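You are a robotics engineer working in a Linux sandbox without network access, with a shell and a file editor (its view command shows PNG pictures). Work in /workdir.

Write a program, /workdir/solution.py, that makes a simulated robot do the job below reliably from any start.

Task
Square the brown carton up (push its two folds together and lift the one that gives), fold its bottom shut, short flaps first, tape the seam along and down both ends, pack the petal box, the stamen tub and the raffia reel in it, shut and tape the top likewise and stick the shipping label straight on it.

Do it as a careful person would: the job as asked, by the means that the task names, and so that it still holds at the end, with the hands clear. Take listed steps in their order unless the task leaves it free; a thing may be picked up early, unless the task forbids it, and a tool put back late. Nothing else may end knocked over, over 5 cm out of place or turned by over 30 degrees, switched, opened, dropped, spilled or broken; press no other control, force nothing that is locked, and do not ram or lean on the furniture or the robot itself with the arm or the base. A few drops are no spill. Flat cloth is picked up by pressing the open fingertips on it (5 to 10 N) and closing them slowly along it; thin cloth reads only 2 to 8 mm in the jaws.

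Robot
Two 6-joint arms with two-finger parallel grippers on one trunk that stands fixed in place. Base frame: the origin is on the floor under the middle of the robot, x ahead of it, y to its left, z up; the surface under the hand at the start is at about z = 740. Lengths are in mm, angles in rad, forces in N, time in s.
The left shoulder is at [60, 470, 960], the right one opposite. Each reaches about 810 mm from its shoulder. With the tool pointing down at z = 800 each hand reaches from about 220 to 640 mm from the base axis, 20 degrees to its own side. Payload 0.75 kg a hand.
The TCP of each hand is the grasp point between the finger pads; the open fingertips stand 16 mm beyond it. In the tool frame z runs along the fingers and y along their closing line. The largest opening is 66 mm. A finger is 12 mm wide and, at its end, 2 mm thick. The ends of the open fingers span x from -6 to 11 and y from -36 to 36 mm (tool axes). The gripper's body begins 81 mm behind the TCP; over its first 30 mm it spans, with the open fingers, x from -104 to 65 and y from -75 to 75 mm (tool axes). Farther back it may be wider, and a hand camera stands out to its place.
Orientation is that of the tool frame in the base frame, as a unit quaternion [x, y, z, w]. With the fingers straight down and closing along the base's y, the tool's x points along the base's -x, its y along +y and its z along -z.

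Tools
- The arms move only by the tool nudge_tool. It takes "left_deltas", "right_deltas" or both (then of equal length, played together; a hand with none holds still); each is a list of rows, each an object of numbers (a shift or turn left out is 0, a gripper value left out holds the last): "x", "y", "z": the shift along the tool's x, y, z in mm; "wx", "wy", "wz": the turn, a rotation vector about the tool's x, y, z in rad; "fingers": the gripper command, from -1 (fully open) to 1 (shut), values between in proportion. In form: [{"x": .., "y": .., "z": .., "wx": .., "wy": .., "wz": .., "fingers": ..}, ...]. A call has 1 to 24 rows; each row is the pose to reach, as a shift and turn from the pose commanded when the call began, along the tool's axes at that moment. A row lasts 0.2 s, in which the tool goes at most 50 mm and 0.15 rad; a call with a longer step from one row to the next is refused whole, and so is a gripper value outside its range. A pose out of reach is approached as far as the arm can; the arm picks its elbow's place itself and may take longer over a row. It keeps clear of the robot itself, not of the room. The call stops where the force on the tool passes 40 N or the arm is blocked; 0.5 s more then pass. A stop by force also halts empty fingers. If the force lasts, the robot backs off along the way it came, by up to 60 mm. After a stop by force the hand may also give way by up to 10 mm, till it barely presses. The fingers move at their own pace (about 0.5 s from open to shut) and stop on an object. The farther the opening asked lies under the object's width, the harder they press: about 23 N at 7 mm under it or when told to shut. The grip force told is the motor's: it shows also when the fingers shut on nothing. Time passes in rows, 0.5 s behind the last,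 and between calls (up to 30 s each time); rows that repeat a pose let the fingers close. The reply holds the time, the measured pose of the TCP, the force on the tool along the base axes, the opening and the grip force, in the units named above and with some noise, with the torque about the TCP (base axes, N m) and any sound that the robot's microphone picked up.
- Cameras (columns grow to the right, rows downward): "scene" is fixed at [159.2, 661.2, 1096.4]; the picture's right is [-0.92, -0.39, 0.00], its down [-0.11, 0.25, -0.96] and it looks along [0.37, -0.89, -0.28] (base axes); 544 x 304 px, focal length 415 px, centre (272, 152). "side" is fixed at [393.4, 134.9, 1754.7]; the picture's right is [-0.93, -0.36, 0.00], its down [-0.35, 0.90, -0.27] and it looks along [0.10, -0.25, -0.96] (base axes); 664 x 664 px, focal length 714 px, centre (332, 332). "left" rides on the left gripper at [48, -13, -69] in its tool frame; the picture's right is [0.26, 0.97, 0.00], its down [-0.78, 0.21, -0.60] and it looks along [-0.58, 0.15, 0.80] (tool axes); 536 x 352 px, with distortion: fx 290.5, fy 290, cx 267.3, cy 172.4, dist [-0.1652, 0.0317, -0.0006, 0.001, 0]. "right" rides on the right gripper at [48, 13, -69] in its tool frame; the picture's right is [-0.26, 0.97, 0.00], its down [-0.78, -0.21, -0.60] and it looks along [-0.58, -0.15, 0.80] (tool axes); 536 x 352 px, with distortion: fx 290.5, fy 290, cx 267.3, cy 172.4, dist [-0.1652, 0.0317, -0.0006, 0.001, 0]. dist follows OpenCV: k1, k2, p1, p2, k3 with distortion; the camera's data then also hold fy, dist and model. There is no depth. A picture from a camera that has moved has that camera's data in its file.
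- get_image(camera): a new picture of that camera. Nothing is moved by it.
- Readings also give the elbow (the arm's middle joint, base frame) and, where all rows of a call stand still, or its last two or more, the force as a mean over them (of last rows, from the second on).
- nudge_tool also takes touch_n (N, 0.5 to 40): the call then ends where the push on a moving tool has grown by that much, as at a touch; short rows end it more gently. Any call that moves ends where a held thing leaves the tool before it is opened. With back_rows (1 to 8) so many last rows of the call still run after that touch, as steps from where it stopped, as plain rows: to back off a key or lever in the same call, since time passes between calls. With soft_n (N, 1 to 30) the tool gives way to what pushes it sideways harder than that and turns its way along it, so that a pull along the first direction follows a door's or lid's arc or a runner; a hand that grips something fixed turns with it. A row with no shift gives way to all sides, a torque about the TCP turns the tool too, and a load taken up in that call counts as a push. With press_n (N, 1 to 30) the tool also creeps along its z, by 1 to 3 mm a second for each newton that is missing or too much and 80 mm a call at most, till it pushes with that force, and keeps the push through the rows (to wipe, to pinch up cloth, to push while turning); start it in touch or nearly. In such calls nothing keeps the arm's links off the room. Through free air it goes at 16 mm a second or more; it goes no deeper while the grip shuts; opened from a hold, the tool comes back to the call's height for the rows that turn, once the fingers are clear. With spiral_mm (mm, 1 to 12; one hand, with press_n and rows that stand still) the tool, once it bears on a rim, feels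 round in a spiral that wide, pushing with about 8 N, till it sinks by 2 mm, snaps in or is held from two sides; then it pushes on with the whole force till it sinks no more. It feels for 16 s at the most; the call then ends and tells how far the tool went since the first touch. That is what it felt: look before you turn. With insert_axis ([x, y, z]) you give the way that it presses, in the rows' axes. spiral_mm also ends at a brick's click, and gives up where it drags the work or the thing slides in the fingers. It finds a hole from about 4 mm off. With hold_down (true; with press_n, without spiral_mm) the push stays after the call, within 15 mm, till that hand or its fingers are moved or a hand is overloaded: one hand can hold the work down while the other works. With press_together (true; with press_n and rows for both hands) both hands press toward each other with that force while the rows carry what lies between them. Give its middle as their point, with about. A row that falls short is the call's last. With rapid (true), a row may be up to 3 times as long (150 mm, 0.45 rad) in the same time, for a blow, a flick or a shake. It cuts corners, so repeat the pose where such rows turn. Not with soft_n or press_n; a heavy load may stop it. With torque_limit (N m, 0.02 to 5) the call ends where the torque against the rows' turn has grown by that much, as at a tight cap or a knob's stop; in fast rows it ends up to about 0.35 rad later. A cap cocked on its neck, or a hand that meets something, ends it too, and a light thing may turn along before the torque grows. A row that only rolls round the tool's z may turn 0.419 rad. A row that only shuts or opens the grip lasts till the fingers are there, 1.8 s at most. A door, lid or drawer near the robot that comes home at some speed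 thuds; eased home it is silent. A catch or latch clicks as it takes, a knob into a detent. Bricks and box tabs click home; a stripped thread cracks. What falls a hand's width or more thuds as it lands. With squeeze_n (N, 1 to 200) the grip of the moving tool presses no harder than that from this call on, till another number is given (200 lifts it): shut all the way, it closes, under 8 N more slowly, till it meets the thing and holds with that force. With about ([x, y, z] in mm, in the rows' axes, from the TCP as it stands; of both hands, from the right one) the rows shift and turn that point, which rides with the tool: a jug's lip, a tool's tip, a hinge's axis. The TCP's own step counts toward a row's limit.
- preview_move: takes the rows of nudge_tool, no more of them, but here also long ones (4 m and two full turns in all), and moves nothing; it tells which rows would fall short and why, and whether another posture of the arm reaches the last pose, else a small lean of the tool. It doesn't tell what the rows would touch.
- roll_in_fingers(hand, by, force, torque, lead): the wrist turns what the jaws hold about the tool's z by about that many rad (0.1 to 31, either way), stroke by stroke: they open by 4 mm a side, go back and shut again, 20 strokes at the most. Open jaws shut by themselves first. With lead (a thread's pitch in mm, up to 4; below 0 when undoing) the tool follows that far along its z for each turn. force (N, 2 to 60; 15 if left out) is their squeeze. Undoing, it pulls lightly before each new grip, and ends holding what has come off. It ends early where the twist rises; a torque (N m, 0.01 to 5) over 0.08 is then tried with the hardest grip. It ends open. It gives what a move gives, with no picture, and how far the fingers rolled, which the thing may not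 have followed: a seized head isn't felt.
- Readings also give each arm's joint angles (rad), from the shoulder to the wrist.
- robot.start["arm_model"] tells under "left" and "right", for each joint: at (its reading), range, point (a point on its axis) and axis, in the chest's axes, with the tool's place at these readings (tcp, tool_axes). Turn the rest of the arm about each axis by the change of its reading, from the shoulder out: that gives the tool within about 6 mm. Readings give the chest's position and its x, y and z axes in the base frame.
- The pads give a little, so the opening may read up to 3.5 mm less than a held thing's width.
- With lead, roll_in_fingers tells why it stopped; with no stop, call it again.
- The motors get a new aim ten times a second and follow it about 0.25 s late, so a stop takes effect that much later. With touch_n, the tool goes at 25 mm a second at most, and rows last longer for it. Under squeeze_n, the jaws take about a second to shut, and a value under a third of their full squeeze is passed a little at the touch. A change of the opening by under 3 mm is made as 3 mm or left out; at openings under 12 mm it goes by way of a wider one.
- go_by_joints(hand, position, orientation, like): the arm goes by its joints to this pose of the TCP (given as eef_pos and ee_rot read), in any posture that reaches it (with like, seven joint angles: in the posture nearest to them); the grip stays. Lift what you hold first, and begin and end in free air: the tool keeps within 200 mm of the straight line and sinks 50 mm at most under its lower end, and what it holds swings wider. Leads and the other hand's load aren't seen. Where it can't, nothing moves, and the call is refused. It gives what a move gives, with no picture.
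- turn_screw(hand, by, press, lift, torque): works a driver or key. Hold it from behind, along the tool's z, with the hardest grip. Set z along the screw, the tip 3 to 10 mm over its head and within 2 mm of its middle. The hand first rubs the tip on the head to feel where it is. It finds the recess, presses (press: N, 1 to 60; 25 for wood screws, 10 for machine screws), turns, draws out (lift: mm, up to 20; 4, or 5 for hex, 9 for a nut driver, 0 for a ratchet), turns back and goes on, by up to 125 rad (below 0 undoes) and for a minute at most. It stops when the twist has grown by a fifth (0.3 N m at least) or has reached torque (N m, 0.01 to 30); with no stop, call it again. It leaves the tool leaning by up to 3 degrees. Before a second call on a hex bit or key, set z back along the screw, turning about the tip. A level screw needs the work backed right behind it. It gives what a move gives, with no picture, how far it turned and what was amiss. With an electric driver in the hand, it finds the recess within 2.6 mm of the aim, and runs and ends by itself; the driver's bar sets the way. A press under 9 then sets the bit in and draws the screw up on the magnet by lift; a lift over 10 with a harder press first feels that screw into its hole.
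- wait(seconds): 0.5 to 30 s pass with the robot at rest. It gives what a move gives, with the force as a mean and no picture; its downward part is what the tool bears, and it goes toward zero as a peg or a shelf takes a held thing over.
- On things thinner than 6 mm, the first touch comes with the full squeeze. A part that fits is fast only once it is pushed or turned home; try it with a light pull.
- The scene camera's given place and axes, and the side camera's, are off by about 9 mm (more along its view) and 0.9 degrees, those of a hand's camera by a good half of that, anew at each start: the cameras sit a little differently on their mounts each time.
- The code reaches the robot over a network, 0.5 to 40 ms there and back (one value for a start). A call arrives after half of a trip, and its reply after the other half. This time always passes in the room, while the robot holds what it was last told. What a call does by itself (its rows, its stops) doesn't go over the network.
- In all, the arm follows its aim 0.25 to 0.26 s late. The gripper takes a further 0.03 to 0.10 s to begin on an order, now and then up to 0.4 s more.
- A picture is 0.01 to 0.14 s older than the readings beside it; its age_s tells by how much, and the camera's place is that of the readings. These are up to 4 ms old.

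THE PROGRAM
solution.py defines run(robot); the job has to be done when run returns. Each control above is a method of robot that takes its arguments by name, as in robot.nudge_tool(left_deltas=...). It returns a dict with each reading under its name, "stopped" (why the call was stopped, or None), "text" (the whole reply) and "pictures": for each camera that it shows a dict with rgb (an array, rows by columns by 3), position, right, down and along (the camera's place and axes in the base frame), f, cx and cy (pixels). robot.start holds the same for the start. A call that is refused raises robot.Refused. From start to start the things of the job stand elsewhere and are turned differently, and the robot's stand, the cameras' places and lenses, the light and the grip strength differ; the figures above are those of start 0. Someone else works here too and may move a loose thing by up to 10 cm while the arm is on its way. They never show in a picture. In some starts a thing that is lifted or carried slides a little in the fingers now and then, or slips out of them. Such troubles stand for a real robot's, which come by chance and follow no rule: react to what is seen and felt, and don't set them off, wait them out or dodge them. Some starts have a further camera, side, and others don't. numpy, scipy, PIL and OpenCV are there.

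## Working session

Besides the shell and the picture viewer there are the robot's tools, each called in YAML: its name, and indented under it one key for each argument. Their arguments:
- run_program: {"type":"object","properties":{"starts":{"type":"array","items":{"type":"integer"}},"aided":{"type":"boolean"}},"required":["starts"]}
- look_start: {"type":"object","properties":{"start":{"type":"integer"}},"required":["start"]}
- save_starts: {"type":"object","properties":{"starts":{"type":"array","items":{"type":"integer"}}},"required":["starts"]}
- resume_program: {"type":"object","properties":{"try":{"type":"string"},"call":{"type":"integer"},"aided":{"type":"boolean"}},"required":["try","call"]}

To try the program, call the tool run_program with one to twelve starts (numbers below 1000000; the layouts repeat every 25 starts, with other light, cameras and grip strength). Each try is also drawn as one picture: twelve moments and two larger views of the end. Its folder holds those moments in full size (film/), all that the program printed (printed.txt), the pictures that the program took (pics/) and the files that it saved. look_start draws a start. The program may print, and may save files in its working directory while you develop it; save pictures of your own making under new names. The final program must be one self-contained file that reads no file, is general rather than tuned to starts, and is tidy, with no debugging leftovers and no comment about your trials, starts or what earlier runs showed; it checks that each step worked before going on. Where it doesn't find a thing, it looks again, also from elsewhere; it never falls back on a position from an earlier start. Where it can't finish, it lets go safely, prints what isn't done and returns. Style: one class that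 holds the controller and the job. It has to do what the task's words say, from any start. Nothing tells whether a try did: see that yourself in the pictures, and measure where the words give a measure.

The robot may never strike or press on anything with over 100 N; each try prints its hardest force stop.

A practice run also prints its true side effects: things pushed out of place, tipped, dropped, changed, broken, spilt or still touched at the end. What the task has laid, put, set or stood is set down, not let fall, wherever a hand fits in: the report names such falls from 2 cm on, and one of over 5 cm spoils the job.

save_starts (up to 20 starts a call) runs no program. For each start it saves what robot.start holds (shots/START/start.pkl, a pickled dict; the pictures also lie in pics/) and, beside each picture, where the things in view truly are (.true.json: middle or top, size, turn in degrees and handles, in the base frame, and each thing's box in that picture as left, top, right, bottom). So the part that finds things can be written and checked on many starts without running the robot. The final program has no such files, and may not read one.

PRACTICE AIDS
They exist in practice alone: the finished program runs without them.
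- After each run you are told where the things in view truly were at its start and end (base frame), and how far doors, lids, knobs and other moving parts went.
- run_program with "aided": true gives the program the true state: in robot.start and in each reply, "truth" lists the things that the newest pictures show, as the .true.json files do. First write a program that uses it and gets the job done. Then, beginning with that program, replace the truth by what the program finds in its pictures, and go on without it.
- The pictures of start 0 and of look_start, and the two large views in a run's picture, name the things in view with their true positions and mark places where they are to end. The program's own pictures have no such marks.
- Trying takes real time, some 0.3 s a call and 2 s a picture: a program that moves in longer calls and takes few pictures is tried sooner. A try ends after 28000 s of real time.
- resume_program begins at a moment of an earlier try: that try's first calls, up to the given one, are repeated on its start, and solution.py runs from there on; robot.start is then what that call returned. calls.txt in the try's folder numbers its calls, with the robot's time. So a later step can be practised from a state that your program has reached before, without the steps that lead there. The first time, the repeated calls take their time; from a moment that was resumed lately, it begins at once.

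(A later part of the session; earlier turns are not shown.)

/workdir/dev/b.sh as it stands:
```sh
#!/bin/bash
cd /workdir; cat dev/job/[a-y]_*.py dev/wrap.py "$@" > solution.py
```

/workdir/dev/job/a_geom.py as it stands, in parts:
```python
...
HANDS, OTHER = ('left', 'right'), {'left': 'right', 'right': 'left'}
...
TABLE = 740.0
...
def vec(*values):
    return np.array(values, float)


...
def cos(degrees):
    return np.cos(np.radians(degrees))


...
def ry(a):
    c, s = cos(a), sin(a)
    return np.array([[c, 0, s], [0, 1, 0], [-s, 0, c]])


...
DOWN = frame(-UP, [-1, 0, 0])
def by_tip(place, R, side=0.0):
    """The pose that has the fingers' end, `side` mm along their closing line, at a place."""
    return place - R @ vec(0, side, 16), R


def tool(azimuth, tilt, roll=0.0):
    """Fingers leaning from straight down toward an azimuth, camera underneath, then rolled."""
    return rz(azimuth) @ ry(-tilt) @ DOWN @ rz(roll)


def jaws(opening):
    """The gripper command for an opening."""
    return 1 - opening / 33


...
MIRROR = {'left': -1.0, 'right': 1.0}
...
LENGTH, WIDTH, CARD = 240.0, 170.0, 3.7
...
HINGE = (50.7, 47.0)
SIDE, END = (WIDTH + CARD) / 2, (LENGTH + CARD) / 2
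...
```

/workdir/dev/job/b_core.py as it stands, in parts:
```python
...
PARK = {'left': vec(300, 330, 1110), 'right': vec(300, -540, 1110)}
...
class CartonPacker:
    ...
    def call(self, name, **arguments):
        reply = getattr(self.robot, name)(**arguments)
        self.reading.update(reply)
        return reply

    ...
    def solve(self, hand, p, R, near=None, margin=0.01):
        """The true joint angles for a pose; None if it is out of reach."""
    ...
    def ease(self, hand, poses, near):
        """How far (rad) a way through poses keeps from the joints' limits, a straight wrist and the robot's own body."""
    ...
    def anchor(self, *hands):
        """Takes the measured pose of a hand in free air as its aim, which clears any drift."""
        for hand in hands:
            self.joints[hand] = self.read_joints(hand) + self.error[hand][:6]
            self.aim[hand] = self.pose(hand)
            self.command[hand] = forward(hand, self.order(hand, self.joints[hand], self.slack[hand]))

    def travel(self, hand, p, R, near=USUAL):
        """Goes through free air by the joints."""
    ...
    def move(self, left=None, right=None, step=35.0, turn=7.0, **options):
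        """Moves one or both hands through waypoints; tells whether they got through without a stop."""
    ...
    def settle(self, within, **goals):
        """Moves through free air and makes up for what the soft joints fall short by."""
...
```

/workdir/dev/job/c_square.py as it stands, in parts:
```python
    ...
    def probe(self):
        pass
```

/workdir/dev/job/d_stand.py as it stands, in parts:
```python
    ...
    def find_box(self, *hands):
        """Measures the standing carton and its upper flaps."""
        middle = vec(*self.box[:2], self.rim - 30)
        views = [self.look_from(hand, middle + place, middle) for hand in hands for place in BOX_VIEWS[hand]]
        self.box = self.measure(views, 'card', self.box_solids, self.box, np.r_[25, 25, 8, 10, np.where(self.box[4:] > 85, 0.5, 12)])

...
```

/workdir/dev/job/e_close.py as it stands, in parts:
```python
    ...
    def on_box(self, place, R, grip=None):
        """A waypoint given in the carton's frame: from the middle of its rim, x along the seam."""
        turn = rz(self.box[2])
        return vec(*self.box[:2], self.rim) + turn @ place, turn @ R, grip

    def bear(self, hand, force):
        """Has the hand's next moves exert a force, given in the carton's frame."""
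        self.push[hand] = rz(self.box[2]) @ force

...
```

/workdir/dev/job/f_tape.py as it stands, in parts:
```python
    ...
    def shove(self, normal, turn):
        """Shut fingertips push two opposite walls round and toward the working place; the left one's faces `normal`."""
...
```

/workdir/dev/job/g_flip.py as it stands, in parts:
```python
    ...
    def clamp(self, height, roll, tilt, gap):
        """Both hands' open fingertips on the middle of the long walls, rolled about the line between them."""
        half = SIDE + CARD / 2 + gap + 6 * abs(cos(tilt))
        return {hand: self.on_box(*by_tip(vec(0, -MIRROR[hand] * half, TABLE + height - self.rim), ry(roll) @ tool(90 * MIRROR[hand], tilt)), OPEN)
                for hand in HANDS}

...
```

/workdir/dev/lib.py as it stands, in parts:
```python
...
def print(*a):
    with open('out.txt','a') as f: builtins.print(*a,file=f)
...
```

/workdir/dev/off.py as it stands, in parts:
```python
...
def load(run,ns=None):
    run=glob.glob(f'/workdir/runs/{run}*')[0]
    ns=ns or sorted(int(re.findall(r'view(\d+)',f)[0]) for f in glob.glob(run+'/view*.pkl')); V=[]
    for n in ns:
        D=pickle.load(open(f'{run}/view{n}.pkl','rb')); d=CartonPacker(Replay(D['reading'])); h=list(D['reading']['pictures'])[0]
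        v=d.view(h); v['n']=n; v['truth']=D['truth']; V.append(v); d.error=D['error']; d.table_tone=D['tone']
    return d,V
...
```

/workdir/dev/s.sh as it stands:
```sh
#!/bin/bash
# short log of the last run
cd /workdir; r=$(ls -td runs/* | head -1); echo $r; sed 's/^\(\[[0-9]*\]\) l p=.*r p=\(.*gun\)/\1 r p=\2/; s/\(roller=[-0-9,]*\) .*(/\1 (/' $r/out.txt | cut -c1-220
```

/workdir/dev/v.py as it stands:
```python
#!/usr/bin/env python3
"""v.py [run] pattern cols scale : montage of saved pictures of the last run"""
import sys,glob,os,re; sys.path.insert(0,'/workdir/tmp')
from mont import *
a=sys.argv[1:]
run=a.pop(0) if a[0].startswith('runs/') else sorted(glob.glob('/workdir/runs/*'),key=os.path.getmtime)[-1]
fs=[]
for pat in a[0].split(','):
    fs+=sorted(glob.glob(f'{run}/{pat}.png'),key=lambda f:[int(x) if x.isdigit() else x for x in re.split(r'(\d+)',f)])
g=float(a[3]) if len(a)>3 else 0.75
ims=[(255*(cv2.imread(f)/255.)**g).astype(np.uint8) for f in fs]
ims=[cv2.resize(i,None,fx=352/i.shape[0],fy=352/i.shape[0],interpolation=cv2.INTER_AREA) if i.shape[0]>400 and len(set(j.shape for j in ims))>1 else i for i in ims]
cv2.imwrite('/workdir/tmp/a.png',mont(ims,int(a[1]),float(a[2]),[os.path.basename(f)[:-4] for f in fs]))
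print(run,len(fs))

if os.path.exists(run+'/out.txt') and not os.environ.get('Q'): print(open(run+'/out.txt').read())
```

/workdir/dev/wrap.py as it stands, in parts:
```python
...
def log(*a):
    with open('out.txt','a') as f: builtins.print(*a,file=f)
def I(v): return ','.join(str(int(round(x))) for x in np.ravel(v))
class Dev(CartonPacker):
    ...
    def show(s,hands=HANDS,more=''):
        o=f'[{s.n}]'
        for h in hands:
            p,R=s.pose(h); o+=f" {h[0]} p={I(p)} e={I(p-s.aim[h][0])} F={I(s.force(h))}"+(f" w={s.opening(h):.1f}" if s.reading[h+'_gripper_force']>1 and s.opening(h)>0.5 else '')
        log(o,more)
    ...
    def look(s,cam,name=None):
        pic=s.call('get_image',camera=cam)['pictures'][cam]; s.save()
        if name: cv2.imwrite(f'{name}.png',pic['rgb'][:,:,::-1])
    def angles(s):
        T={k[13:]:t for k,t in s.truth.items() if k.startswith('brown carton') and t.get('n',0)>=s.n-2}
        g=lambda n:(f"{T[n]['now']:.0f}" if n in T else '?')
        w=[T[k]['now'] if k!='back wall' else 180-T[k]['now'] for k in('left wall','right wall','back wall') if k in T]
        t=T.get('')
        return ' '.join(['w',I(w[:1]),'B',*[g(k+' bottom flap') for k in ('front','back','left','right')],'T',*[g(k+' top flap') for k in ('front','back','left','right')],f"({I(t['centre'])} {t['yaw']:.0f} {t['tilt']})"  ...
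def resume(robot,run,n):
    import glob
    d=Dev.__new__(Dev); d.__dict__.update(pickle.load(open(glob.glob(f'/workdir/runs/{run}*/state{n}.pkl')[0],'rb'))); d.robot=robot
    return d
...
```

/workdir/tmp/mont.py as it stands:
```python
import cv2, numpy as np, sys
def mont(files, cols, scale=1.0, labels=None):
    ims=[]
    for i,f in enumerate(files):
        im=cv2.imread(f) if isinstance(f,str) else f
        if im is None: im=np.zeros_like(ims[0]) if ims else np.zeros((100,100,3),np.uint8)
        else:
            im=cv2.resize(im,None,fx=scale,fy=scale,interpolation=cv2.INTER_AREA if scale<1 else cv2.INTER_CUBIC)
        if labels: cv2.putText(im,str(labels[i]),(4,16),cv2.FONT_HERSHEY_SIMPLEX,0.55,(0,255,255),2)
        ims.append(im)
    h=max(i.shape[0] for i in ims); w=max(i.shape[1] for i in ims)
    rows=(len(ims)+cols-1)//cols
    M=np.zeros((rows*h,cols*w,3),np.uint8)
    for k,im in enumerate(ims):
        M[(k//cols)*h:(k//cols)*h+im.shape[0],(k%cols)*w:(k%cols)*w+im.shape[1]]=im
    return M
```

View /workdir/tmp/a.png

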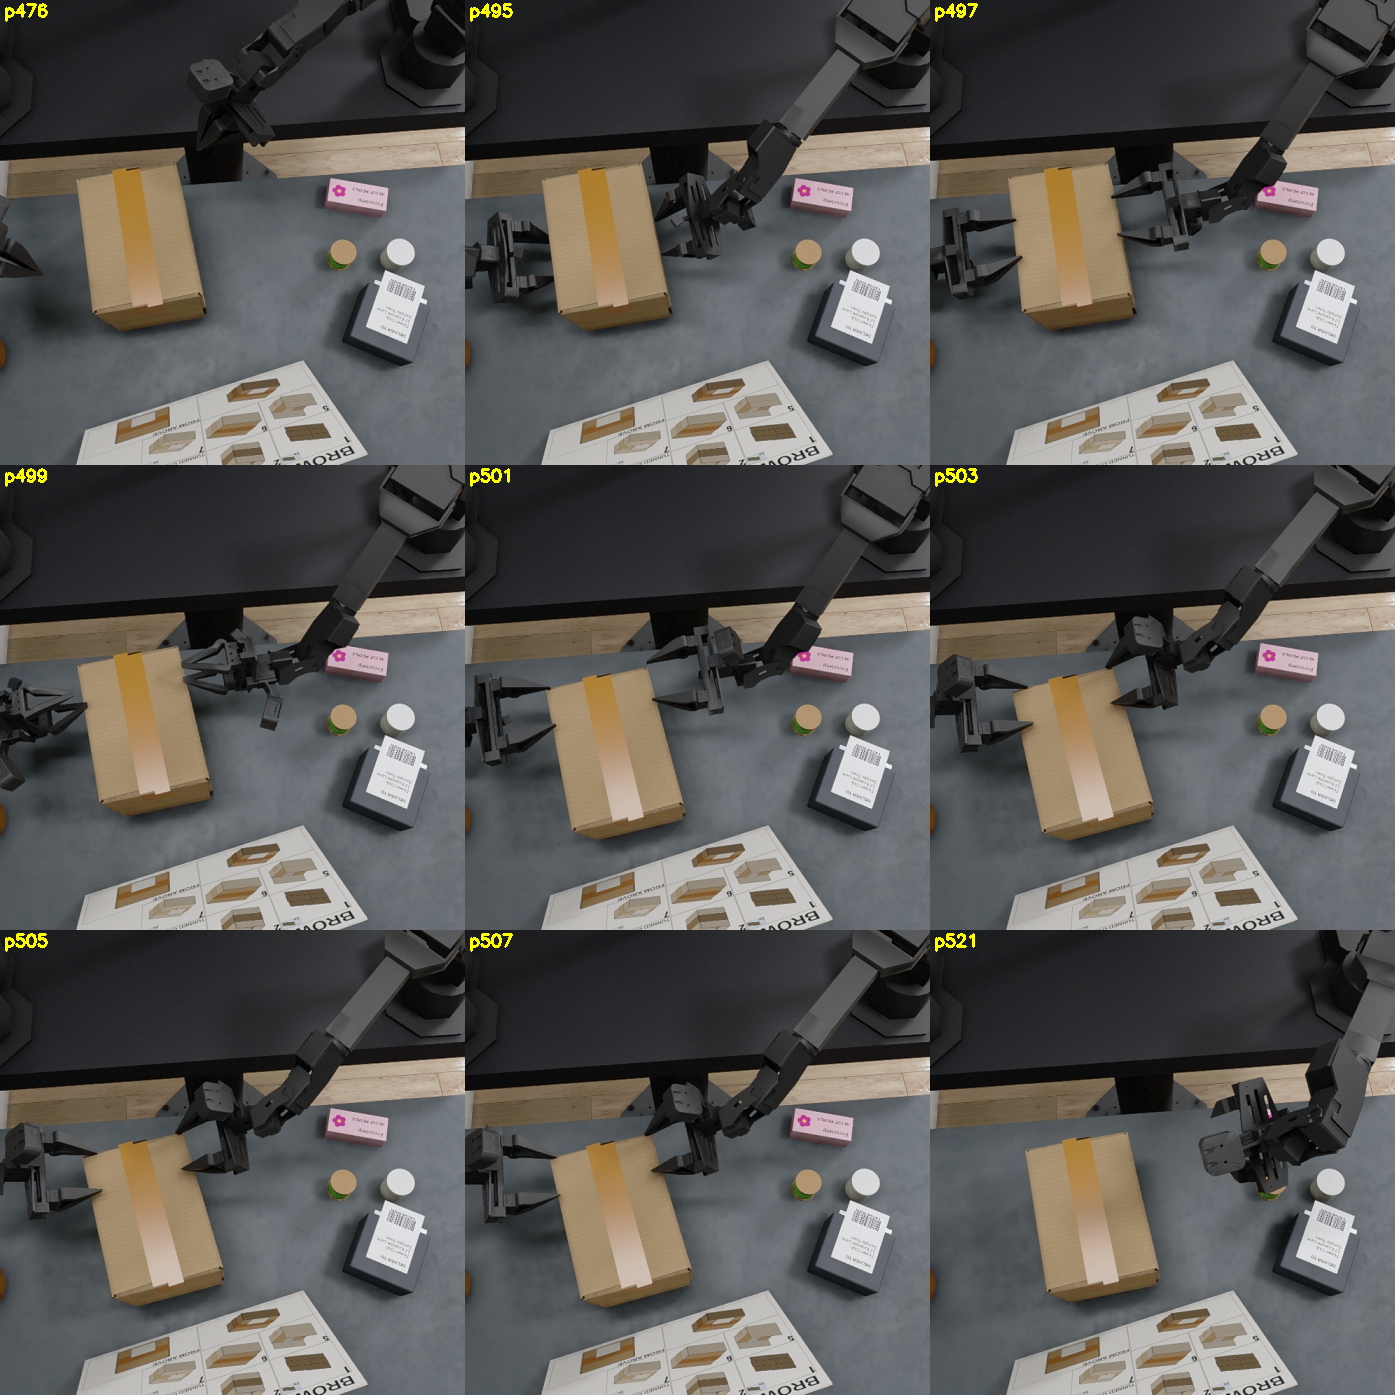

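```bash
cd /workdir; cat > dev/f5.py <<'E'
def main(robot):
    d=resume(robot,'097_start9',495); high=d.rim-TABLE-75
    for dz in (3,6,10,15,22,30,40):
        d.move(**d.clamp(high+dz,180,135,-1),step=5); d.probe(cam='scene')
E
bash dev/b.sh dev/f5.py
```

```text
(no output)
```

resume_program:
  try: "097_start9"
  call: 495
  aided: true

```text
start 9: the program ran to its end; ended at 543 s after 14 calls; force stops 0; side effects: carton is still touched; carton back is still touched; picture: runs/098_start9/film.png
truly, at the start (base frame, mm): brown carton middle [433.0, -36.0, 742.0], turned -104.0 degrees; petal box middle [319.0, 286.0, 760.0], turned -106.0 degrees; brown carton inside top [390.0, -25.0, 828.0], turned -104.0 degrees; stamen tub middle [453.0, 343.0, 769.0], turned -90.0 degrees; raffia reel middle [442.0, 235.0, 765.0], turned -84.0 degrees; shipping label middle [560.0, 308.0, 815.0], turned -118.0 degrees; brown carton left bottom flap middle [354.0, 19.0, 749.0], turned to 0.0 degrees (shut 90.0, open 0.0); brown carton front bottom flap middle [342.0, -14.0, 742.0], turned to 0.0 degrees (shut 90.0, open 0.0); brown carton left wall middle [441.0, -2.0, 749.0], turned to 2.0 degrees (shut 90.0, open 0.0); brown carton back bottom flap middle [302.0, -179.0, 752.0], turned to 0.0 degrees (shut 90.0, open 0.0); brown carton back wall middle [393.0, -201.0, 752.0], turned to 178.0 degrees (shut 90.0, open 0.0); brown carton left top flap middle [529.0, -23.0, 749.0], turned to 0.0 degrees (shut 90.0, open 0.0); brown carton front top flap middle [524.0, -58.0, 742.0], turned to 0.0 degrees (shut 90.0, open 0.0); brown carton back top flap middle [484.0, -223.0, 752.0], turned to 0.0 degrees (shut 90.0, open 0.0); label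 feeder middle [583.0, 296.0, 777.0], turned -118.0 degrees; carton leaflet middle [776.0, -47.0, 873.0], turned -77.0 degrees
truly, at the end (base frame, mm): brown carton middle [432.0, -227.0, 876.0], turned 8.0 degrees; petal box middle [319.0, 286.0, 760.0], turned -106.0 degrees; brown carton inside top [420.0, -141.0, 921.0], turned 8.0 degrees; stamen tub middle [453.0, 343.0, 769.0], turned -90.0 degrees; raffia reel middle [442.0, 235.0, 765.0], turned -84.0 degrees; shipping label middle [560.0, 308.0, 815.0], turned -118.0 degrees; brown carton back wall middle [415.0, -54.0, 876.0], turned to 92.2 degrees (shut 90.0, open 0.0); brown carton front bottom flap middle [426.0, -184.0, 927.0], turned to 90.2 degrees (shut 90.0, open 0.0); brown carton back bottom flap middle [421.0, -97.0, 927.0], turned to 90.2 degrees (shut 90.0, open 0.0); brown carton back top flap middle [415.0, -54.0, 783.0], turned to 0.5 degrees (shut 90.0, open 0.0); brown carton front top flap middle [432.0, -226.0, 783.0], turned to 0.3 degrees (shut 90.0, open 0.0); brown carton left bottom flap middle [346.0, -152.0, 923.0], turned to 89.9 degrees (shut 90.0, open 0.0); brown carton right bottom flap middle [501.0, -128.0, 923.0], turned to 89.9 degrees (shut 90.0, open 0.0); brown carton left wall middle [303.0, -156.0, 876.0], turned to 87.8 degrees (shut 90.0, open 0.0); brown carton right wall middle [544.0, -124.0, 876.0], turned to 87.8 degrees (shut 90.0, open 0.0); brown carton left top flap middle [302.0, -156.0, 787.0], turned to -0.2 degrees (shut 90.0, open 0.0)
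truly, parts that move: brown carton left bottom flap turns from 90 (shut) to 0 (open) degrees: 0 at the start, 0 to 90 on the way, 89.9 at the end; brown carton front bottom flap turns from 90 (shut) to 0 (open) degrees: 0 at the start, 0 to 90.3 on the way, 90.2 at the end; brown carton left wall turns from 90 (shut) to 0 (open) degrees: 2 at the start, 2 to 87.8 on the way, 87.8 at the end; brown carton back bottom flap turns from 90 (shut) to 0 (open) degrees: 0 at the start, 0 to 90.3 on the way, 90.2 at the end; brown carton back wall turns from 90 (shut) to 0 (open) degrees: 178 at the start, 92.2 to 178 on the way, 92.2 at the end; brown carton left top flap turns from 90 (shut) to 0 (open) degrees: 0 at the start, -0.2 to 0 on the way, -0.2 at the end; brown carton front top flap turns from 90 (shut) to 0 (open) degrees: 0 at the start, 0 to 0.3 on the way, 0.3 at the end; brown carton back top flap turns from 90 (shut) to 0 (open) degrees: 0 at the start, 0 to 0.6 on the way, 0.5 at the end
```

```bash
cd /workdir; bash dev/s.sh; Q=1 python3 dev/v.py 'p496,p508' 2 1.2
```

```text
runs/098_start9
[497] l p=412,-33,863 e=0,2,-4 F=1,12,-2 r p=443,-241,865 e=4,-1,-2 F=2,-14,-4 w 88 B 90 90 90 90 T 0 0 -0 0 (432,-227,876 8 90)
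[499] l p=411,-33,863 e=-1,2,-7 F=0,11,-3 r p=443,-241,868 e=3,-1,-2 F=0,-14,-5 w 88 B 90 90 90 90 T ? 0 -0 0 (432,-227,876 8 90)
[501] l p=411,-33,866 e=-1,2,-8 F=-2,13,-4 r p=442,-240,872 e=3,-1,-2 F=1,-14,-5 w 88 B 90 90 90 90 T ? 0 -0 0 (432,-227,876 8 90)
[503] l p=411,-32,870 e=-1,3,-9 F=-3,14,-5 r p=442,-240,877 e=3,-1,-2 F=2,-13,-5 w 88 B 90 90 90 90 T ? 0 -0 0 (432,-226,877 8 90)
[505] l p=411,-33,876 e=-1,2,-10 F=-4,16,-4 r p=442,-241,883 e=3,-1,-3 F=2,-15,-5 w 88 B 90 90 90 90 T ? 0 -0 0 (432,-227,876 8 90)
[507] l p=411,-33,885 e=-1,2,-9 F=-2,15,-4 r p=441,-241,891 e=2,-1,-3 F=0,-15,-5 w 88 B 90 90 90 90 T ? 0 -0 0 (432,-227,877 8 90)
[509] l p=411,-33,895 e=-1,2,-9 F=-3,14,-4 r p=441,-241,902 e=2,-1,-2 F=2,-14,-5 w 88 B 90 90 90 90 T ? 0 -0 0 (432,-227,876 8 90)
/workdir/runs/098_start9 2
```

View /workdir/tmp/a.png

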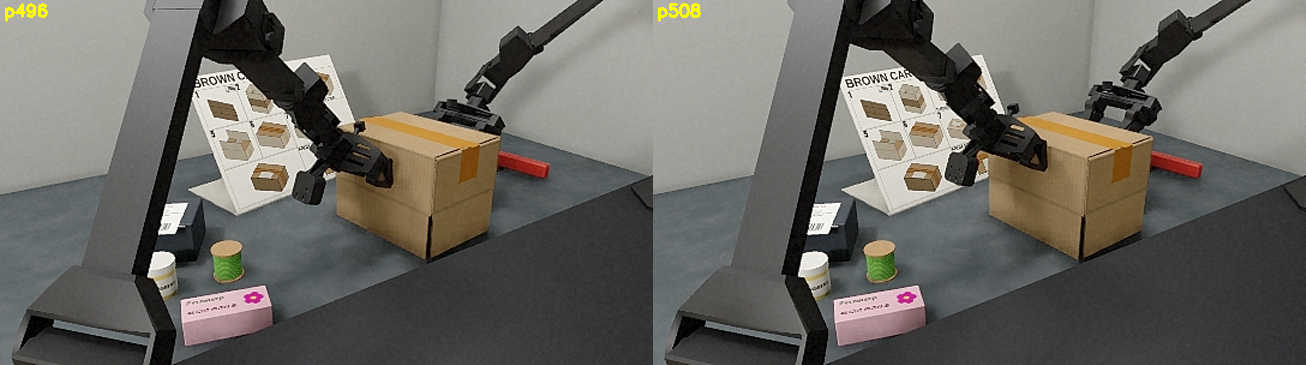

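```bash
cd /workdir; sed -n 488,496p runs/097_start9/calls.txt; cat > dev/f5.py <<'E'
def main(robot):
    d=resume(robot,'097_start9',495); high=d.rim-TABLE-75
    def z(): d.look('scene'); d.show(HANDS,d.angles().split('T')[1])
    def free():
        d.push={h:np.zeros(3) for h in HANDS}
    free(); d.move(**d.clamp(high,180,135,12)); d.anchor(*HANDS)
    for tilt in (90,100,110,80):
        log('tilt',tilt)
        d.settle(1.5,**d.clamp(140,180,tilt,8))
        d.move(**d.clamp(140,180,tilt,0),step=4)
        for h in HANDS: d.bear(h,vec(0,14*MIRROR[h],0))
        d.move(**d.clamp(140,180,tilt,-1)); d.move(**d.clamp(170,180,tilt,-1),step=10); z(); d.call('wait',seconds=2); z()
        d.move(**d.clamp(145,180,tilt,-1),step=10); free(); d.move(**d.clamp(145,180,tilt,12)); d.anchor(*HANDS)
E
bash dev/b.sh dev/f5.py
```

```text
488 529.7 s go_by_joints
489 531.1 s nudge_tool
490 532.5 s nudge_tool
491 533.2 s nudge_tool
492 533.9 s nudge_tool
493 534.6 s nudge_tool
494 535.7 s nudge_tool
495 536.8 s nudge_tool
496 536.8 s get_image
```

resume_program:
  try: "097_start9"
  call: 495
  aided: true

```text
start 9: the program ran to its end; ended at 579 s after 46 calls; force stops 0; side effects: none; picture: runs/099_start9/film.png
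truly, at the start (base frame, mm): brown carton middle [433.0, -36.0, 742.0], turned -104.0 degrees; petal box middle [319.0, 286.0, 760.0], turned -106.0 degrees; brown carton inside top [390.0, -25.0, 828.0], turned -104.0 degrees; stamen tub middle [453.0, 343.0, 769.0], turned -90.0 degrees; raffia reel middle [442.0, 235.0, 765.0], turned -84.0 degrees; shipping label middle [560.0, 308.0, 815.0], turned -118.0 degrees; brown carton left bottom flap middle [354.0, 19.0, 749.0], turned to 0.0 degrees (shut 90.0, open 0.0); brown carton front bottom flap middle [342.0, -14.0, 742.0], turned to 0.0 degrees (shut 90.0, open 0.0); brown carton left wall middle [441.0, -2.0, 749.0], turned to 2.0 degrees (shut 90.0, open 0.0); brown carton back bottom flap middle [302.0, -179.0, 752.0], turned to 0.0 degrees (shut 90.0, open 0.0); brown carton back wall middle [393.0, -201.0, 752.0], turned to 178.0 degrees (shut 90.0, open 0.0); brown carton left top flap middle [529.0, -23.0, 749.0], turned to 0.0 degrees (shut 90.0, open 0.0); brown carton front top flap middle [524.0, -58.0, 742.0], turned to 0.0 degrees (shut 90.0, open 0.0); brown carton back top flap middle [484.0, -223.0, 752.0], turned to 0.0 degrees (shut 90.0, open 0.0); label feeder middle [583.0, 296.0, 777.0], turned -118.0 degrees; carton leaflet middle [776.0, -47.0, 873.0], turned -77.0 degrees
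truly, at the end (base frame, mm): brown carton middle [429.0, -225.0, 876.0], turned 7.0 degrees; petal box middle [319.0, 286.0, 760.0], turned -106.0 degrees; brown carton inside top [417.0, -139.0, 921.0], turned 7.0 degrees; stamen tub middle [453.0, 343.0, 769.0], turned -90.0 degrees; raffia reel middle [442.0, 235.0, 765.0], turned -84.0 degrees; shipping label middle [560.0, 308.0, 815.0], turned -118.0 degrees; brown carton back wall middle [413.0, -52.0, 876.0], turned to 92.2 degrees (shut 90.0, open 0.0); brown carton back bottom flap middle [418.0, -95.0, 927.0], turned to 90.1 degrees (shut 90.0, open 0.0); brown carton front bottom flap middle [423.0, -183.0, 927.0], turned to 90.1 degrees (shut 90.0, open 0.0); brown carton back top flap middle [413.0, -52.0, 783.0], turned to -0.3 degrees (shut 90.0, open 0.0); brown carton front top flap middle [428.0, -225.0, 783.0], turned to 0.5 degrees (shut 90.0, open 0.0); brown carton right bottom flap middle [498.0, -127.0, 923.0], turned to 89.8 degrees (shut 90.0, open 0.0); brown carton left bottom flap middle [343.0, -150.0, 923.0], turned to 89.8 degrees (shut 90.0, open 0.0); brown carton right wall middle [541.0, -123.0, 876.0], turned to 87.8 degrees (shut 90.0, open 0.0); brown carton left wall middle [300.0, -154.0, 876.0], turned to 87.8 degrees (shut 90.0, open 0.0); brown carton right top flap middle [541.0, -123.0, 787.0], turned to 0.4 degrees (shut 90.0, open 0.0)
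truly, parts that move: brown carton left bottom flap turns from 90 (shut) to 0 (open) degrees: 0 at the start, 0 to 90 on the way, 89.8 at the end; brown carton front bottom flap turns from 90 (shut) to 0 (open) degrees: 0 at the start, 0 to 90.3 on the way, 90.1 at the end; brown carton left wall turns from 90 (shut) to 0 (open) degrees: 2 at the start, 2 to 87.8 on the way, 87.8 at the end; brown carton back bottom flap turns from 90 (shut) to 0 (open) degrees: 0 at the start, 0 to 90.2 on the way, 90.1 at the end; brown carton back wall turns from 90 (shut) to 0 (open) degrees: 178 at the start, 92.2 to 178 on the way, 92.2 at the end; brown carton left top flap turns from 90 (shut) to 0 (open) degrees: 0 at the start, -0.2 to 0 on the way, -0.2 at the end; brown carton front top flap turns from 90 (shut) to 0 (open) degrees: 0 at the start, 0 to 0.5 on the way, 0.5 at the end; brown carton back top flap turns from 90 (shut) to 0 (open) degrees: 0 at the start, -0.4 to 0.7 on the way, -0.3 at the end
```

```bash
cd /workdir; bash dev/s.sh
```

```text
runs/099_start9
tilt 90
[503] l p=414,-34,908 e=2,0,-2 F=5,10,-4 r p=439,-239,903 e=0,1,-7 F=8,-14,-6  0 0 -0 ? (432,-227,901 7 90)
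[505] l p=413,-35,908 e=1,0,-2 F=3,11,-5 r p=439,-239,905 e=-1,1,-5 F=8,-15,-6  0 0 -0 ? (432,-226,902 7 90)
tilt 100
[514] l p=412,-34,905 e=1,0,-8 F=5,7,-7 r p=439,-240,913 e=0,1,0 F=8,-12,-4  0 -0 -0 ? (432,-227,905 7 92)
[516] l p=412,-33,904 e=0,1,-8 F=4,9,-6 r p=439,-240,914 e=-1,1,1 F=7,-13,-4  0 -0 -0 ? (431,-227,906 7 93)
tilt 110
[527] l p=407,-33,912 e=-5,1,-3 F=-2,14,-4 r p=439,-241,912 e=0,0,-3 F=4,-13,-5  0 -0 -0 0 (430,-227,876 7 90)
[529] l p=408,-33,915 e=-4,0,-1 F=-1,15,-4 r p=440,-241,914 e=0,0,-1 F=5,-14,-4  0 -0 -0 ? (430,-227,876 7 90)
tilt 80
[537] l p=410,-34,899 e=-2,-1,-8 F=5,8,-7 r p=438,-239,904 e=-1,2,-3 F=8,-13,-7  0 -0 ? 0 (429,-226,905 7 93)
[539] l p=411,-33,898 e=-1,0,-9 F=4,9,-6 r p=438,-239,904 e=-2,2,-3 F=6,-14,-6  0 -0 ? 0 (429,-226,906 7 93)
```

```bash
cd /workdir; cat dev/clear.py; python3 - <<'E'
import pickle,numpy as np
L=pickle.load(open('tmp/layouts.pkl','rb'))
print(type(L)); k=list(L)[0] if isinstance(L,dict) else 0; print(L[k] if not isinstance(L[k],dict) else {n:(L[k][n] if n in('petal box','shipping label','label feeder') else '') for n in L[k]})
E
```

```text
exec(open('/workdir/dev/off.py').read())
from scipy.spatial import cKDTree
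def blk(lo,hi): return (vec(*lo)+vec(*hi))/2+CUBE*(vec(*hi)-vec(*lo))
def cloud(V,sp=5):
    n=[max(2,int(np.linalg.norm(V[k]-V[0])/sp)+1) for k in (4,2,1)]
    g=np.stack(np.meshgrid(*[np.linspace(0,1,k) for k in n],indexing='ij'),-1).reshape(-1,3); g=g[((g==0)|(g==1)).any(1)]
    w=np.prod(np.where(CUBE[None]>0,g[:,None],1-g[:,None]),2); return w@V
_c={}
def parts(hand,w):
    if (hand,w) not in _c:
        P={}
        for s,n in((-1,'f-'),(1,'f+')):
            P[n]=cloud(np.array([[(-6,6)[i] if k else(-22,14)[i],s*(w/2+j*(2 if k else 30)),16 if k else -75] for i in(0,1) for j in(0,1) for k in(0,1)],float),3)
        y=CAMERA_PLACE[hand][1]
        P['rail']=cloud(blk((-25,-75,-105),(20,75,-79))); P['brk']=cloud(blk((-104,-21,-125),(-25,21,-81))); P['cam']=cloud(blk((30,y-18,-98),(65,y+18,-62)))
        P['wrist']=cloud(blk((-28,-30,-225),(28,30,-105)),8); _c[hand,w]=P
    return _c[hand,w]
def world(hand,p,R,w,q=None):
    P={k:p+v@R.T for k,v in parts(hand,w).items()}
    if q is not None:
        pts=chain(hand,q)[2]; a=frame(pts[3]-pts[2],UP+0.01); P['fore']=pts[2]+cloud(blk((-25,-28,0),(25,28,300)),10)@a.T
    return P
def sdf(pts,V):
    E=np.array([V[4]-V[0],V[2]-V[0],V[1]-V[0]]); L=np.linalg.norm(E,axis=1); d=np.abs((pts-V.mean(0))@np.linalg.inv(E))*L-L/2
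    return np.linalg.norm(np.maximum(d,0),axis=1)+np.minimum(d.max(1),0)
NAMES=['Wr','Lr','lr','Wf','Sf','sf','Wl','Ll','ll','Wn','Sn','sn']
def gaps(P,solids,names=NAMES,lim=15):
    o=[]
    for k,v in P.items():
        for n,V in zip(names,solids):
            g=sdf(v,V).min()
            if g<lim: o.append(f'{k}/{n}:{g:.0f}')
    return ' '.join(o)
def between(P,Q):
    return min((cKDTree(b).query(a)[0].min().round(),k,l) for k,a in P.items() for l,b in Q.items())
def reach(hand,p,R,near=USUAL):
    q=inverse(hand,p,R,near); D=np.linalg.norm(p-HAND_LENGTH*R[:,2]-SHOULDER[hand])
    return q,f'D{D:.0f} '+('--' if q is None else 'q'+I(np.degrees(q[1:]))+('' if ((q>LOWEST+.08)&(q<HIGHEST-.08)).all() else '!!'))
<class 'dict'>
{'brown carton': '', 'petal box': {'name': 'petal box', 'centre': [454.0, 122.0, 760.0], 'size': [120.0, 52.0, 40.0], 'yaw': -87.0, 'tilt': 0, 'foot_top_z': [740.0, 780.0], 'box': [180, 95, 279, 155]}, 'brown carton inside': '', 'stamen tub': '', 'raffia reel': '', 'shipping label': {'name': 'shipping label', 'centre': [615.0, 104.0, 815.0], 'size': [76.0, 114.0, 0.0], 'yaw': -88.0, 'tilt': 0, 'foot_top_z': [814.0, 816.0], 'box': [171, 207, 229, 269]}, 'brown carton front bottom flap': '', 'brown carton left bottom flap': '', 'brown carton back bottom flap': '', 'brown carton left wall': '', 'brown carton right bottom flap': '', 'brown carton back wall': '', 'brown carton left top flap': '', 'brown carton front top flap': '', 'brown carton back top flap': '', 'label feeder': {'name': 'label feeder', 'centre': [641.0, 105.0, 777.0], 'size': [120.0, 118.0, 75.0], 'yaw': -88.0, 'tilt': 0, 'foot_top_z': [740.0, 815.0], 'box': [157, 192, 243, 279]}}
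```

```bash
cd /workdir; python3 - <<'E'
import pickle,numpy as np
L=pickle.load(open('tmp/layouts.pkl','rb'))
print('k | carton(front wall) | petal | tub | reel | label(yaw+90) | gun bbox | leaflet')
for k in sorted(L):
    t=L[k]
    def f(n,o=90): return '%d,%d,%d'%(*t[n]['centre'][:2],t[n]['yaw']+o) if n in t else '?'
    def g(n): return '%d,%d'%tuple(t[n]['centre'][:2]) if n in t else '?'
    print(k,'|',f('brown carton'),'|',f('petal box'),'|',g('stamen tub'),'|',g('raffia reel'),'|',f('shipping label'),'|',f('red tape gun',0),'|',f('carton leaflet'))
E
```

```text
k | carton(front wall) | petal | tub | reel | label(yaw+90) | gun bbox | leaflet
0 | 514,-193,-12 | 454,122,3 | 497,229 | 535,112 | 615,104,2 | ? | ?
1 | 392,-128,17 | 318,168,255 | 459,186 | 439,83 | 582,106,25 | ? | ?
2 | 435,-215,0 | 303,22,201 | 425,115 | 425,15 | 549,55,0 | ? | ?
3 | 535,-165,0 | 419,85,52 | 525,165 | 525,65 | 649,105,0 | 560,-570,0 | ?
4 | 481,-191,3 | 329,209,-26 | 429,209 | 428,103 | 535,132,34 | ? | ?
5 | 434,-282,27 | 373,84,15 | 506,104 | 495,5 | 590,54,1 | 516,-620,-14 | ?
6 | 499,-199,15 | 378,9,2 | 474,130 | 483,28 | 562,56,1 | ? | ?
7 | 458,-187,1 | 320,163,-3 | 453,169 | 391,57 | 567,79,20 | ? | ?
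8 | 395,-196,-1 | 302,76,13 | 408,180 | 400,84 | 535,145,-22 | ? | ?
9 | 433,-36,-14 | 319,286,-16 | 453,343 | 442,235 | 560,308,-28 | ? | 776,-47,13
10 | 485,-115,0 | 375,160,0 | 475,215 | 475,115 | 599,155,0 | 510,-519,0 | ?
11 | 516,-50,4 | 415,263,248 | 525,265 | 496,138 | 622,204,-13 | ? | ?
12 | 476,-81,11 | 322,149,143 | 442,265 | 455,192 | 553,159,-10 | ? | 805,-189,8
13 | 484,-89,4 | 368,180,65 | 475,215 | 480,81 | 585,124,37 | ? | ?
14 | 447,-156,2 | 325,169,211 | 452,214 | 452,108 | 579,133,-8 | ? | ?
15 | 500,-205,-15 | 368,117,201 | 462,167 | 485,91 | 630,144,-19 | ? | ?
16 | 403,-209,30 | 317,122,230 | 433,101 | 391,-3 | 515,60,1 | ? | 757,-319,7
17 | 507,-146,-6 | 370,206,177 | 475,244 | 468,142 | 573,155,13 | ? | ?
18 | 388,-218,0 | 321,102,-57 | 401,213 | 427,90 | 503,118,2 | ? | 751,-230,0
19 | 385,-165,0 | 304,60,172 | 375,165 | 375,65 | 499,105,0 | ? | 720,-225,0
20 | 489,-201,11 | 418,42,-80 | 502,156 | 532,41 | 636,147,-18 | ? | ?
21 | 452,-134,25 | 323,82,-2 | 422,165 | 426,85 | 525,128,-13 | 468,-564,10 | ?
22 | 435,-15,0 | 327,303,-19 | 425,315 | 425,215 | 549,255,0 | 460,-419,0 | ?
23 | 531,-194,-4 | 375,174,27 | 474,159 | 475,39 | 585,87,30 | ? | ?
24 | 435,-107,8 | 359,204,15 | 497,254 | 448,132 | 586,195,-6 | ? | ?
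```

```bash
cd /workdir; cat > dev/job/g_flip.py <<'E'

    # ------------------------------------------------------------ turning the carton over

    def clamp(self, x, height, roll, tilt, gap):
        """Both hands' open fingertips on the long walls, rolled about the line between them."""
        half = SIDE + CARD / 2 + gap + 6 * cos(tilt)
        return {hand: self.on_box(*by_tip(vec(x, -MIRROR[hand] * half, TABLE + height - self.rim), ry(roll) @ tool(90 * MIRROR[hand], tilt)), jaws(50))
                for hand in HANDS}

    def both(self, way, **options):
        return self.move(**{hand: [poses[hand] for poses in way] for hand in HANDS}, **options)

    def quarter_turn(self, start, lifted, end, tilt):
        """Lifts the carton between the pads' ends, rolls it a quarter toward the robot and sets it down."""
        self.settle(1.5, **self.clamp(*start, 90, 90, 7))
        self.move(**self.clamp(*start, 90, 90, 0), step=4)
        for hand in HANDS:
            self.bear(hand, vec(0, 15 * MIRROR[hand], 0))
        self.move(**self.clamp(*start, 90, 90, -1))
        self.probe()
        self.both([self.clamp(*lifted, roll, 90, -1) for roll in (90, 60, 30, 0)], step=12, turn=6)
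        self.probe()
        self.both([self.clamp(end[0], end[1] + 25, 0, tilt, -1)], step=12, turn=6)
        self.probe()
        self.move(**self.clamp(*end, 0, tilt, -1), step=5)
        self.probe()
        self.push = {hand: np.zeros(3) for hand in HANDS}
        self.move(**self.clamp(*end, 0, tilt, 16), step=8)
        self.anchor(*HANDS)
        self.probe()

    def turn_over(self):
        """Turns the carton onto its end wall and from there onto its bottom."""
        self.shove(self.box[2] + 90, 10 - self.box[2])
        for hand, pose in self.clamp(0, 290, 90, 90, 50).items():
            self.travel(hand, *pose[:2], vec(0, 0, 1, 2, 1, -1))
        self.move(**self.clamp(0, 160, 90, 90, 25))
        self.quarter_turn((0, 145), (-10, 215), (-35, 122), 70)
        self.both([self.clamp(-20, 160, 0, 90, 16), self.clamp(-7, 160, 90, 90, 16)])
        self.quarter_turn((-7, 156), (-20, 200), (-32, 70), 50)
        self.both([self.clamp(-32, 120, 0, 50, 50), self.clamp(-32, 270, 0, 50, 60)], step=20)
        self.anchor(*HANDS)
        self.rim = TABLE + 2 * HINGE[0] + CARD / 2
        self.box[3:] = 180 - self.box[3], 0, 0, 0, 0
E
cat > dev/f5.py <<'E'
def main(robot):
    d=resume(robot,'097_start9',484); d.shove=lambda *a:0; d.box=vec(425.6,-137.3,7.7,86.6,90,90,90,90)
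    d.turn_over(); d.probe(); d.travel('left',PARK['left'],DOWN); d.find_box('right','left'); d.probe()
E
sed -n 478,487p runs/097_start9/calls.txt; bash dev/b.sh dev/f5.py;  python3 dev/mock.py 097_start9 484
```

```text
478 517.4 s go_by_joints
479 518.9 s nudge_tool
480 520.7 s go_by_joints
481 521.7 s wait
482 521.7 s get_image
483 523.7 s go_by_joints
484 524.7 s wait
485 524.7 s get_image
486 526.3 s nudge_tool
487 528.2 s go_by_jointsTraceback (most recent call last):
  File "/workdir/dev/mock.py", line 28, in <module>
    st=pickle.load(open(glob.glob(f'/workdir/runs/{sys.argv[1]}*/state{sys.argv[2]}.pkl')[0],'rb'))
                        ~~~~~~~~~~~~~~~~~~~~~~~~~~~~~~~~~~~~~~~~~~~~~~~~~~~~~~~~~~~~~~~~~^^^
IndexError: list index out of range
```

```bash
cd /workdir; sed -i "s/,484)/,485)/" dev/f5.py; bash dev/b.sh dev/f5.py;  python3 dev/mock.py 097_start9 485; cat > tmp/o2.py <<'E'
exec(open('/workdir/dev/off.py').read())
d,V=load('096'); d.rim=927.4
for psi in (5,12):
  for x,y in((410,-140),(490,-140)):
    d.box=vec(x,y,psi,90,0,0,0,0)
    st=[(0,290,90,90),(0,145,90,90)]+[(-10,215,r,90) for r in (90,60,30,0)]+[(-35,122,0,70),(-20,160,0,90),(-7,156,90,90),(-20,200,90,90),(-20,200,0,90),(-32,70,0,50),(-32,270,0,50)]
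    for h in HANDS:
        way=[d.clamp(*s,0)[h] for s in st]; N=vec(0,0,1,2,1,-1)
        print(psi,x,y,h,round(d.ease(h,way,N),2),[I(np.degrees(q)) if q is not None else None for q in [d.solve(h,*way[i][:2],N) for i in (0,6,11)]])
E
python3 tmp/o2.py
```

```text
TRACE AttributeError("Can't get local object 'main.<locals>.<lambda>'") 
   main: d.turn_over(); d.probe(); d.travel('left',PARK['left'],DOWN); d.find_box('right','left'); d.probe() 
   turn_over: self.travel(hand, *pose[:2], vec(0, 0, 1, 2, 1, -1)) 
   save: pickle.dump(d,open(f'state{s.n}.pkl','wb'))

5 410 -140 left 0.37 ['43,28,95,122,51,-45', '48,38,100,120,41,-142', '50,40,92,83,26,-106']
5 410 -140 right 0.36 ['4,19,113,89,91,-42', '6,29,122,81,72,-150', '12,28,121,71,53,-140']
5 490 -140 left 0.26 ['37,39,76,111,53,-32', '41,46,83,104,42,-127', '43,49,74,66,34,-92']
5 490 -140 right 0.36 ['3,31,92,89,91,-33', '5,38,103,77,75,-139', '10,36,102,63,59,-129']
12 410 -140 left 0.23 ['47,25,101,135,46,-55', '52,36,104,137,37,-152', '54,39,95,94,18,-111']
12 410 -140 right 0.44 ['5,24,104,85,96,-38', '6,33,114,73,77,-146', '11,31,114,63,59,-137']
12 490 -140 left 0.32 ['40,34,85,122,46,-42', '45,43,89,118,36,-136', '47,46,79,71,25,-91']
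12 490 -140 right 0.27 ['4,37,80,86,97,-28', '5,42,93,71,81,-135', '9,41,93,57,66,-127']
```

```bash
cd /workdir; sed -i "s/ d.shove=lambda \*a:0;/ Dev.shove=lambda *a:0;/" dev/f5.py; bash dev/b.sh dev/f5.py;  python3 dev/mock.py 097_start9 485
```

```text
mock ok
```

resume_program:
  try: "097_start9"
  call: 485
  aided: true

```text
start 9: the program ran to its end; ended at 583 s after 52 calls; force stops 1, the hardest at 46 N; side effects: none; picture: runs/100_start9/film.png
truly, at the start (base frame, mm): brown carton middle [433.0, -36.0, 742.0], turned -104.0 degrees; petal box middle [319.0, 286.0, 760.0], turned -106.0 degrees; brown carton inside top [390.0, -25.0, 828.0], turned -104.0 degrees; stamen tub middle [453.0, 343.0, 769.0], turned -90.0 degrees; raffia reel middle [442.0, 235.0, 765.0], turned -84.0 degrees; shipping label middle [560.0, 308.0, 815.0], turned -118.0 degrees; brown carton left bottom flap middle [354.0, 19.0, 749.0], turned to 0.0 degrees (shut 90.0, open 0.0); brown carton front bottom flap middle [342.0, -14.0, 742.0], turned to 0.0 degrees (shut 90.0, open 0.0); brown carton left wall middle [441.0, -2.0, 749.0], turned to 2.0 degrees (shut 90.0, open 0.0); brown carton back bottom flap middle [302.0, -179.0, 752.0], turned to 0.0 degrees (shut 90.0, open 0.0); brown carton back wall middle [393.0, -201.0, 752.0], turned to 178.0 degrees (shut 90.0, open 0.0); brown carton left top flap middle [529.0, -23.0, 749.0], turned to 0.0 degrees (shut 90.0, open 0.0); brown carton front top flap middle [524.0, -58.0, 742.0], turned to 0.0 degrees (shut 90.0, open 0.0); brown carton back top flap middle [484.0, -223.0, 752.0], turned to 0.0 degrees (shut 90.0, open 0.0); label feeder middle [583.0, 296.0, 777.0], turned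 -118.0 degrees; carton leaflet middle [776.0, -47.0, 873.0], turned -77.0 degrees
truly, at the end (base frame, mm): brown carton middle [429.0, -227.0, 792.0], turned -173.0 degrees; petal box middle [319.0, 286.0, 760.0], turned -106.0 degrees; brown carton inside top [418.0, -141.0, 748.0], turned -173.0 degrees; stamen tub middle [453.0, 343.0, 769.0], turned -90.0 degrees; raffia reel middle [442.0, 235.0, 765.0], turned -84.0 degrees; shipping label middle [560.0, 308.0, 815.0], turned -118.0 degrees; brown carton front top flap middle [429.0, -226.0, 886.0], turned to 1.4 degrees (shut 90.0, open 0.0); brown carton back top flap middle [400.0, -57.0, 886.0], turned to 1.5 degrees (shut 90.0, open 0.0); brown carton left top flap middle [535.0, -126.0, 882.0], turned to 0.1 degrees (shut 90.0, open 0.0); brown carton back wall middle [400.0, -56.0, 792.0], turned to 92.2 degrees (shut 90.0, open 0.0); red tape gun middle [547.0, -496.0, 769.0], turned 9.0 degrees; brown carton right top flap middle [294.0, -158.0, 882.0], turned to 0.2 degrees (shut 90.0, open 0.0); label feeder middle [583.0, 296.0, 777.0], turned -118.0 degrees; brown carton left wall middle [535.0, -126.0, 792.0], turned to 87.8 degrees (shut 90.0, open 0.0); brown carton front bottom flap middle [423.0, -185.0, 742.0], turned to 90.2 degrees (shut 90.0, open 0.0); brown carton back bottom flap middle [406.0, -99.0, 742.0], turned to 90.1 degrees (shut 90.0, open 0.0)
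truly, parts that move: brown carton left bottom flap turns from 90 (shut) to 0 (open) degrees: 0 at the start, 0 to 90 on the way, 89.9 at the end; brown carton front bottom flap turns from 90 (shut) to 0 (open) degrees: 0 at the start, 0 to 90.3 on the way, 90.2 at the end; brown carton left wall turns from 90 (shut) to 0 (open) degrees: 2 at the start, 2 to 87.8 on the way, 87.8 at the end; brown carton back bottom flap turns from 90 (shut) to 0 (open) degrees: 0 at the start, 0 to 90.3 on the way, 90.1 at the end; brown carton back wall turns from 90 (shut) to 0 (open) degrees: 178 at the start, 92.2 to 178 on the way, 92.2 at the end; brown carton left top flap turns from 90 (shut) to 0 (open) degrees: 0 at the start, -0.2 to 0.1 on the way, 0.1 at the end; brown carton front top flap turns from 90 (shut) to 0 (open) degrees: 0 at the start, 0 to 1.4 on the way, 1.4 at the end; brown carton back top flap turns from 90 (shut) to 0 (open) degrees: 0 at the start, 0 to 1.6 on the way, 1.5 at the end
```

```bash
cd /workdir; bash dev/s.sh; Q=1 python3 dev/v.py 'p*' 4 0.52
```

```text
runs/100_start9
[496] l p=414,-35,892 e=2,0,7 F=-9,24,5 r p=439,-240,886 e=0,0,1 F=5,-17,-5 w 88 B 90 90 90 90 T 0 0 -0 ? (431,-227,876 7 90)
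[498] l p=398,-38,956 e=-4,-2,1 F=0,10,-2 r p=430,-242,954 e=1,0,-1 F=9,-13,-4 w=50.2 w 88 B 90 90 90 90 T 0 0 -0 ? (432,-228,951 -44 90)
[500] l p=376,-39,891 e=-1,-1,-2 F=1,9,-4 r p=404,-244,894 e=-1,2,2 F=9,-10,-4 w 88 B 90 90 90 90 T 0 0 0 0 (407,-231,864 98 92)
[502] l p=375,-40,871 e=-2,-2,3 F=-5,17,3 r p=402,-244,869 e=-3,2,2 F=-4,-14,4 w 88 B 90 90 90 90 T 0 0 0 0 (406,-230,864 98 92)
[504] l p=377,-21,868 e=0,0,0 F=4,-6,-4 r p=410,-264,869 e=0,0,0 F=-6,0,2 w 88 B 90 90 90 90 T 0 0 0 0 (406,-230,864 97 92)
[511] l p=405,-36,900 e=0,0,4 F=-5,18,6 w=51.0 r p=429,-242,895 e=-4,-1,-1 F=5,-15,-6 w 88 B 90 90 90 90 T 0 0 0 0 (406,-230,864 97 91)
[513] l p=386,-39,940 e=-5,-2,0 F=-1,11,-3 w=51.0 r p=419,-243,938 e=-1,0,-2 F=7,-14,-5 w=50.2 w 88 B 90 90 90 90 T 0 0 0 0 (443,-226,919 -174 90)
[515] l p=378,-42,851 e=-2,-3,6 F=-8,20,9 r p=405,-240,852 e=-2,4,7 F=7,-12,4 w 88 B 90 90 90 90 T 1 2 0 0 (426,-226,792 -172 90)
  TEXT 516 ['stopped in row 5 (right hand): the force on the tool passed its limit at 46 N (the readings are from after the stop); the commanded pose is now the me']
[516] l p=383,-42,851 e=0,0,0 F=-1,4,4 r p=408,-241,853 e=0,0,0 F=-3,-3,5 w=50.2 
[517] l p=383,-42,851 e=0,0,0 F=-1,4,4 r p=408,-241,853 e=0,0,0 F=-3,-3,5 w=50.2 w 88 B 90 90 90 90 T 1 2 0 0 (429,-227,792 -173 90)
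[519] l p=385,-9,812 e=0,0,0 F=0,-2,3 r p=417,-276,817 e=0,0,0 F=-6,0,2 w 88 B 90 90 90 90 T 1 2 0 0 (429,-227,792 -173 90)
[521] l p=372,20,1018 e=0,0,0 F=-1,0,-4 r p=416,-304,1018 e=0,0,0 F=0,0,-5 w 88 B 90 90 90 90 T 1 2 0 0 (429,-227,792 -173 90)
  seen card [ 416.3 -138.4    7.4   91.9    2.9    1.3    2.7    1.4] [0.4 0.3 0.2 0.2 0.5 0.4 0.4 0.4] 273 107
[537] l p=443,112,1036 e=0,0,-1 F=11,-6,4 r p=463,-377,1038 e=0,-2,3 F=-7,1,0 w 88 B 90 90 ? ? T 1 2 0 0 (429,-227,792 -173 90)
/workdir/runs/100_start9 12
```

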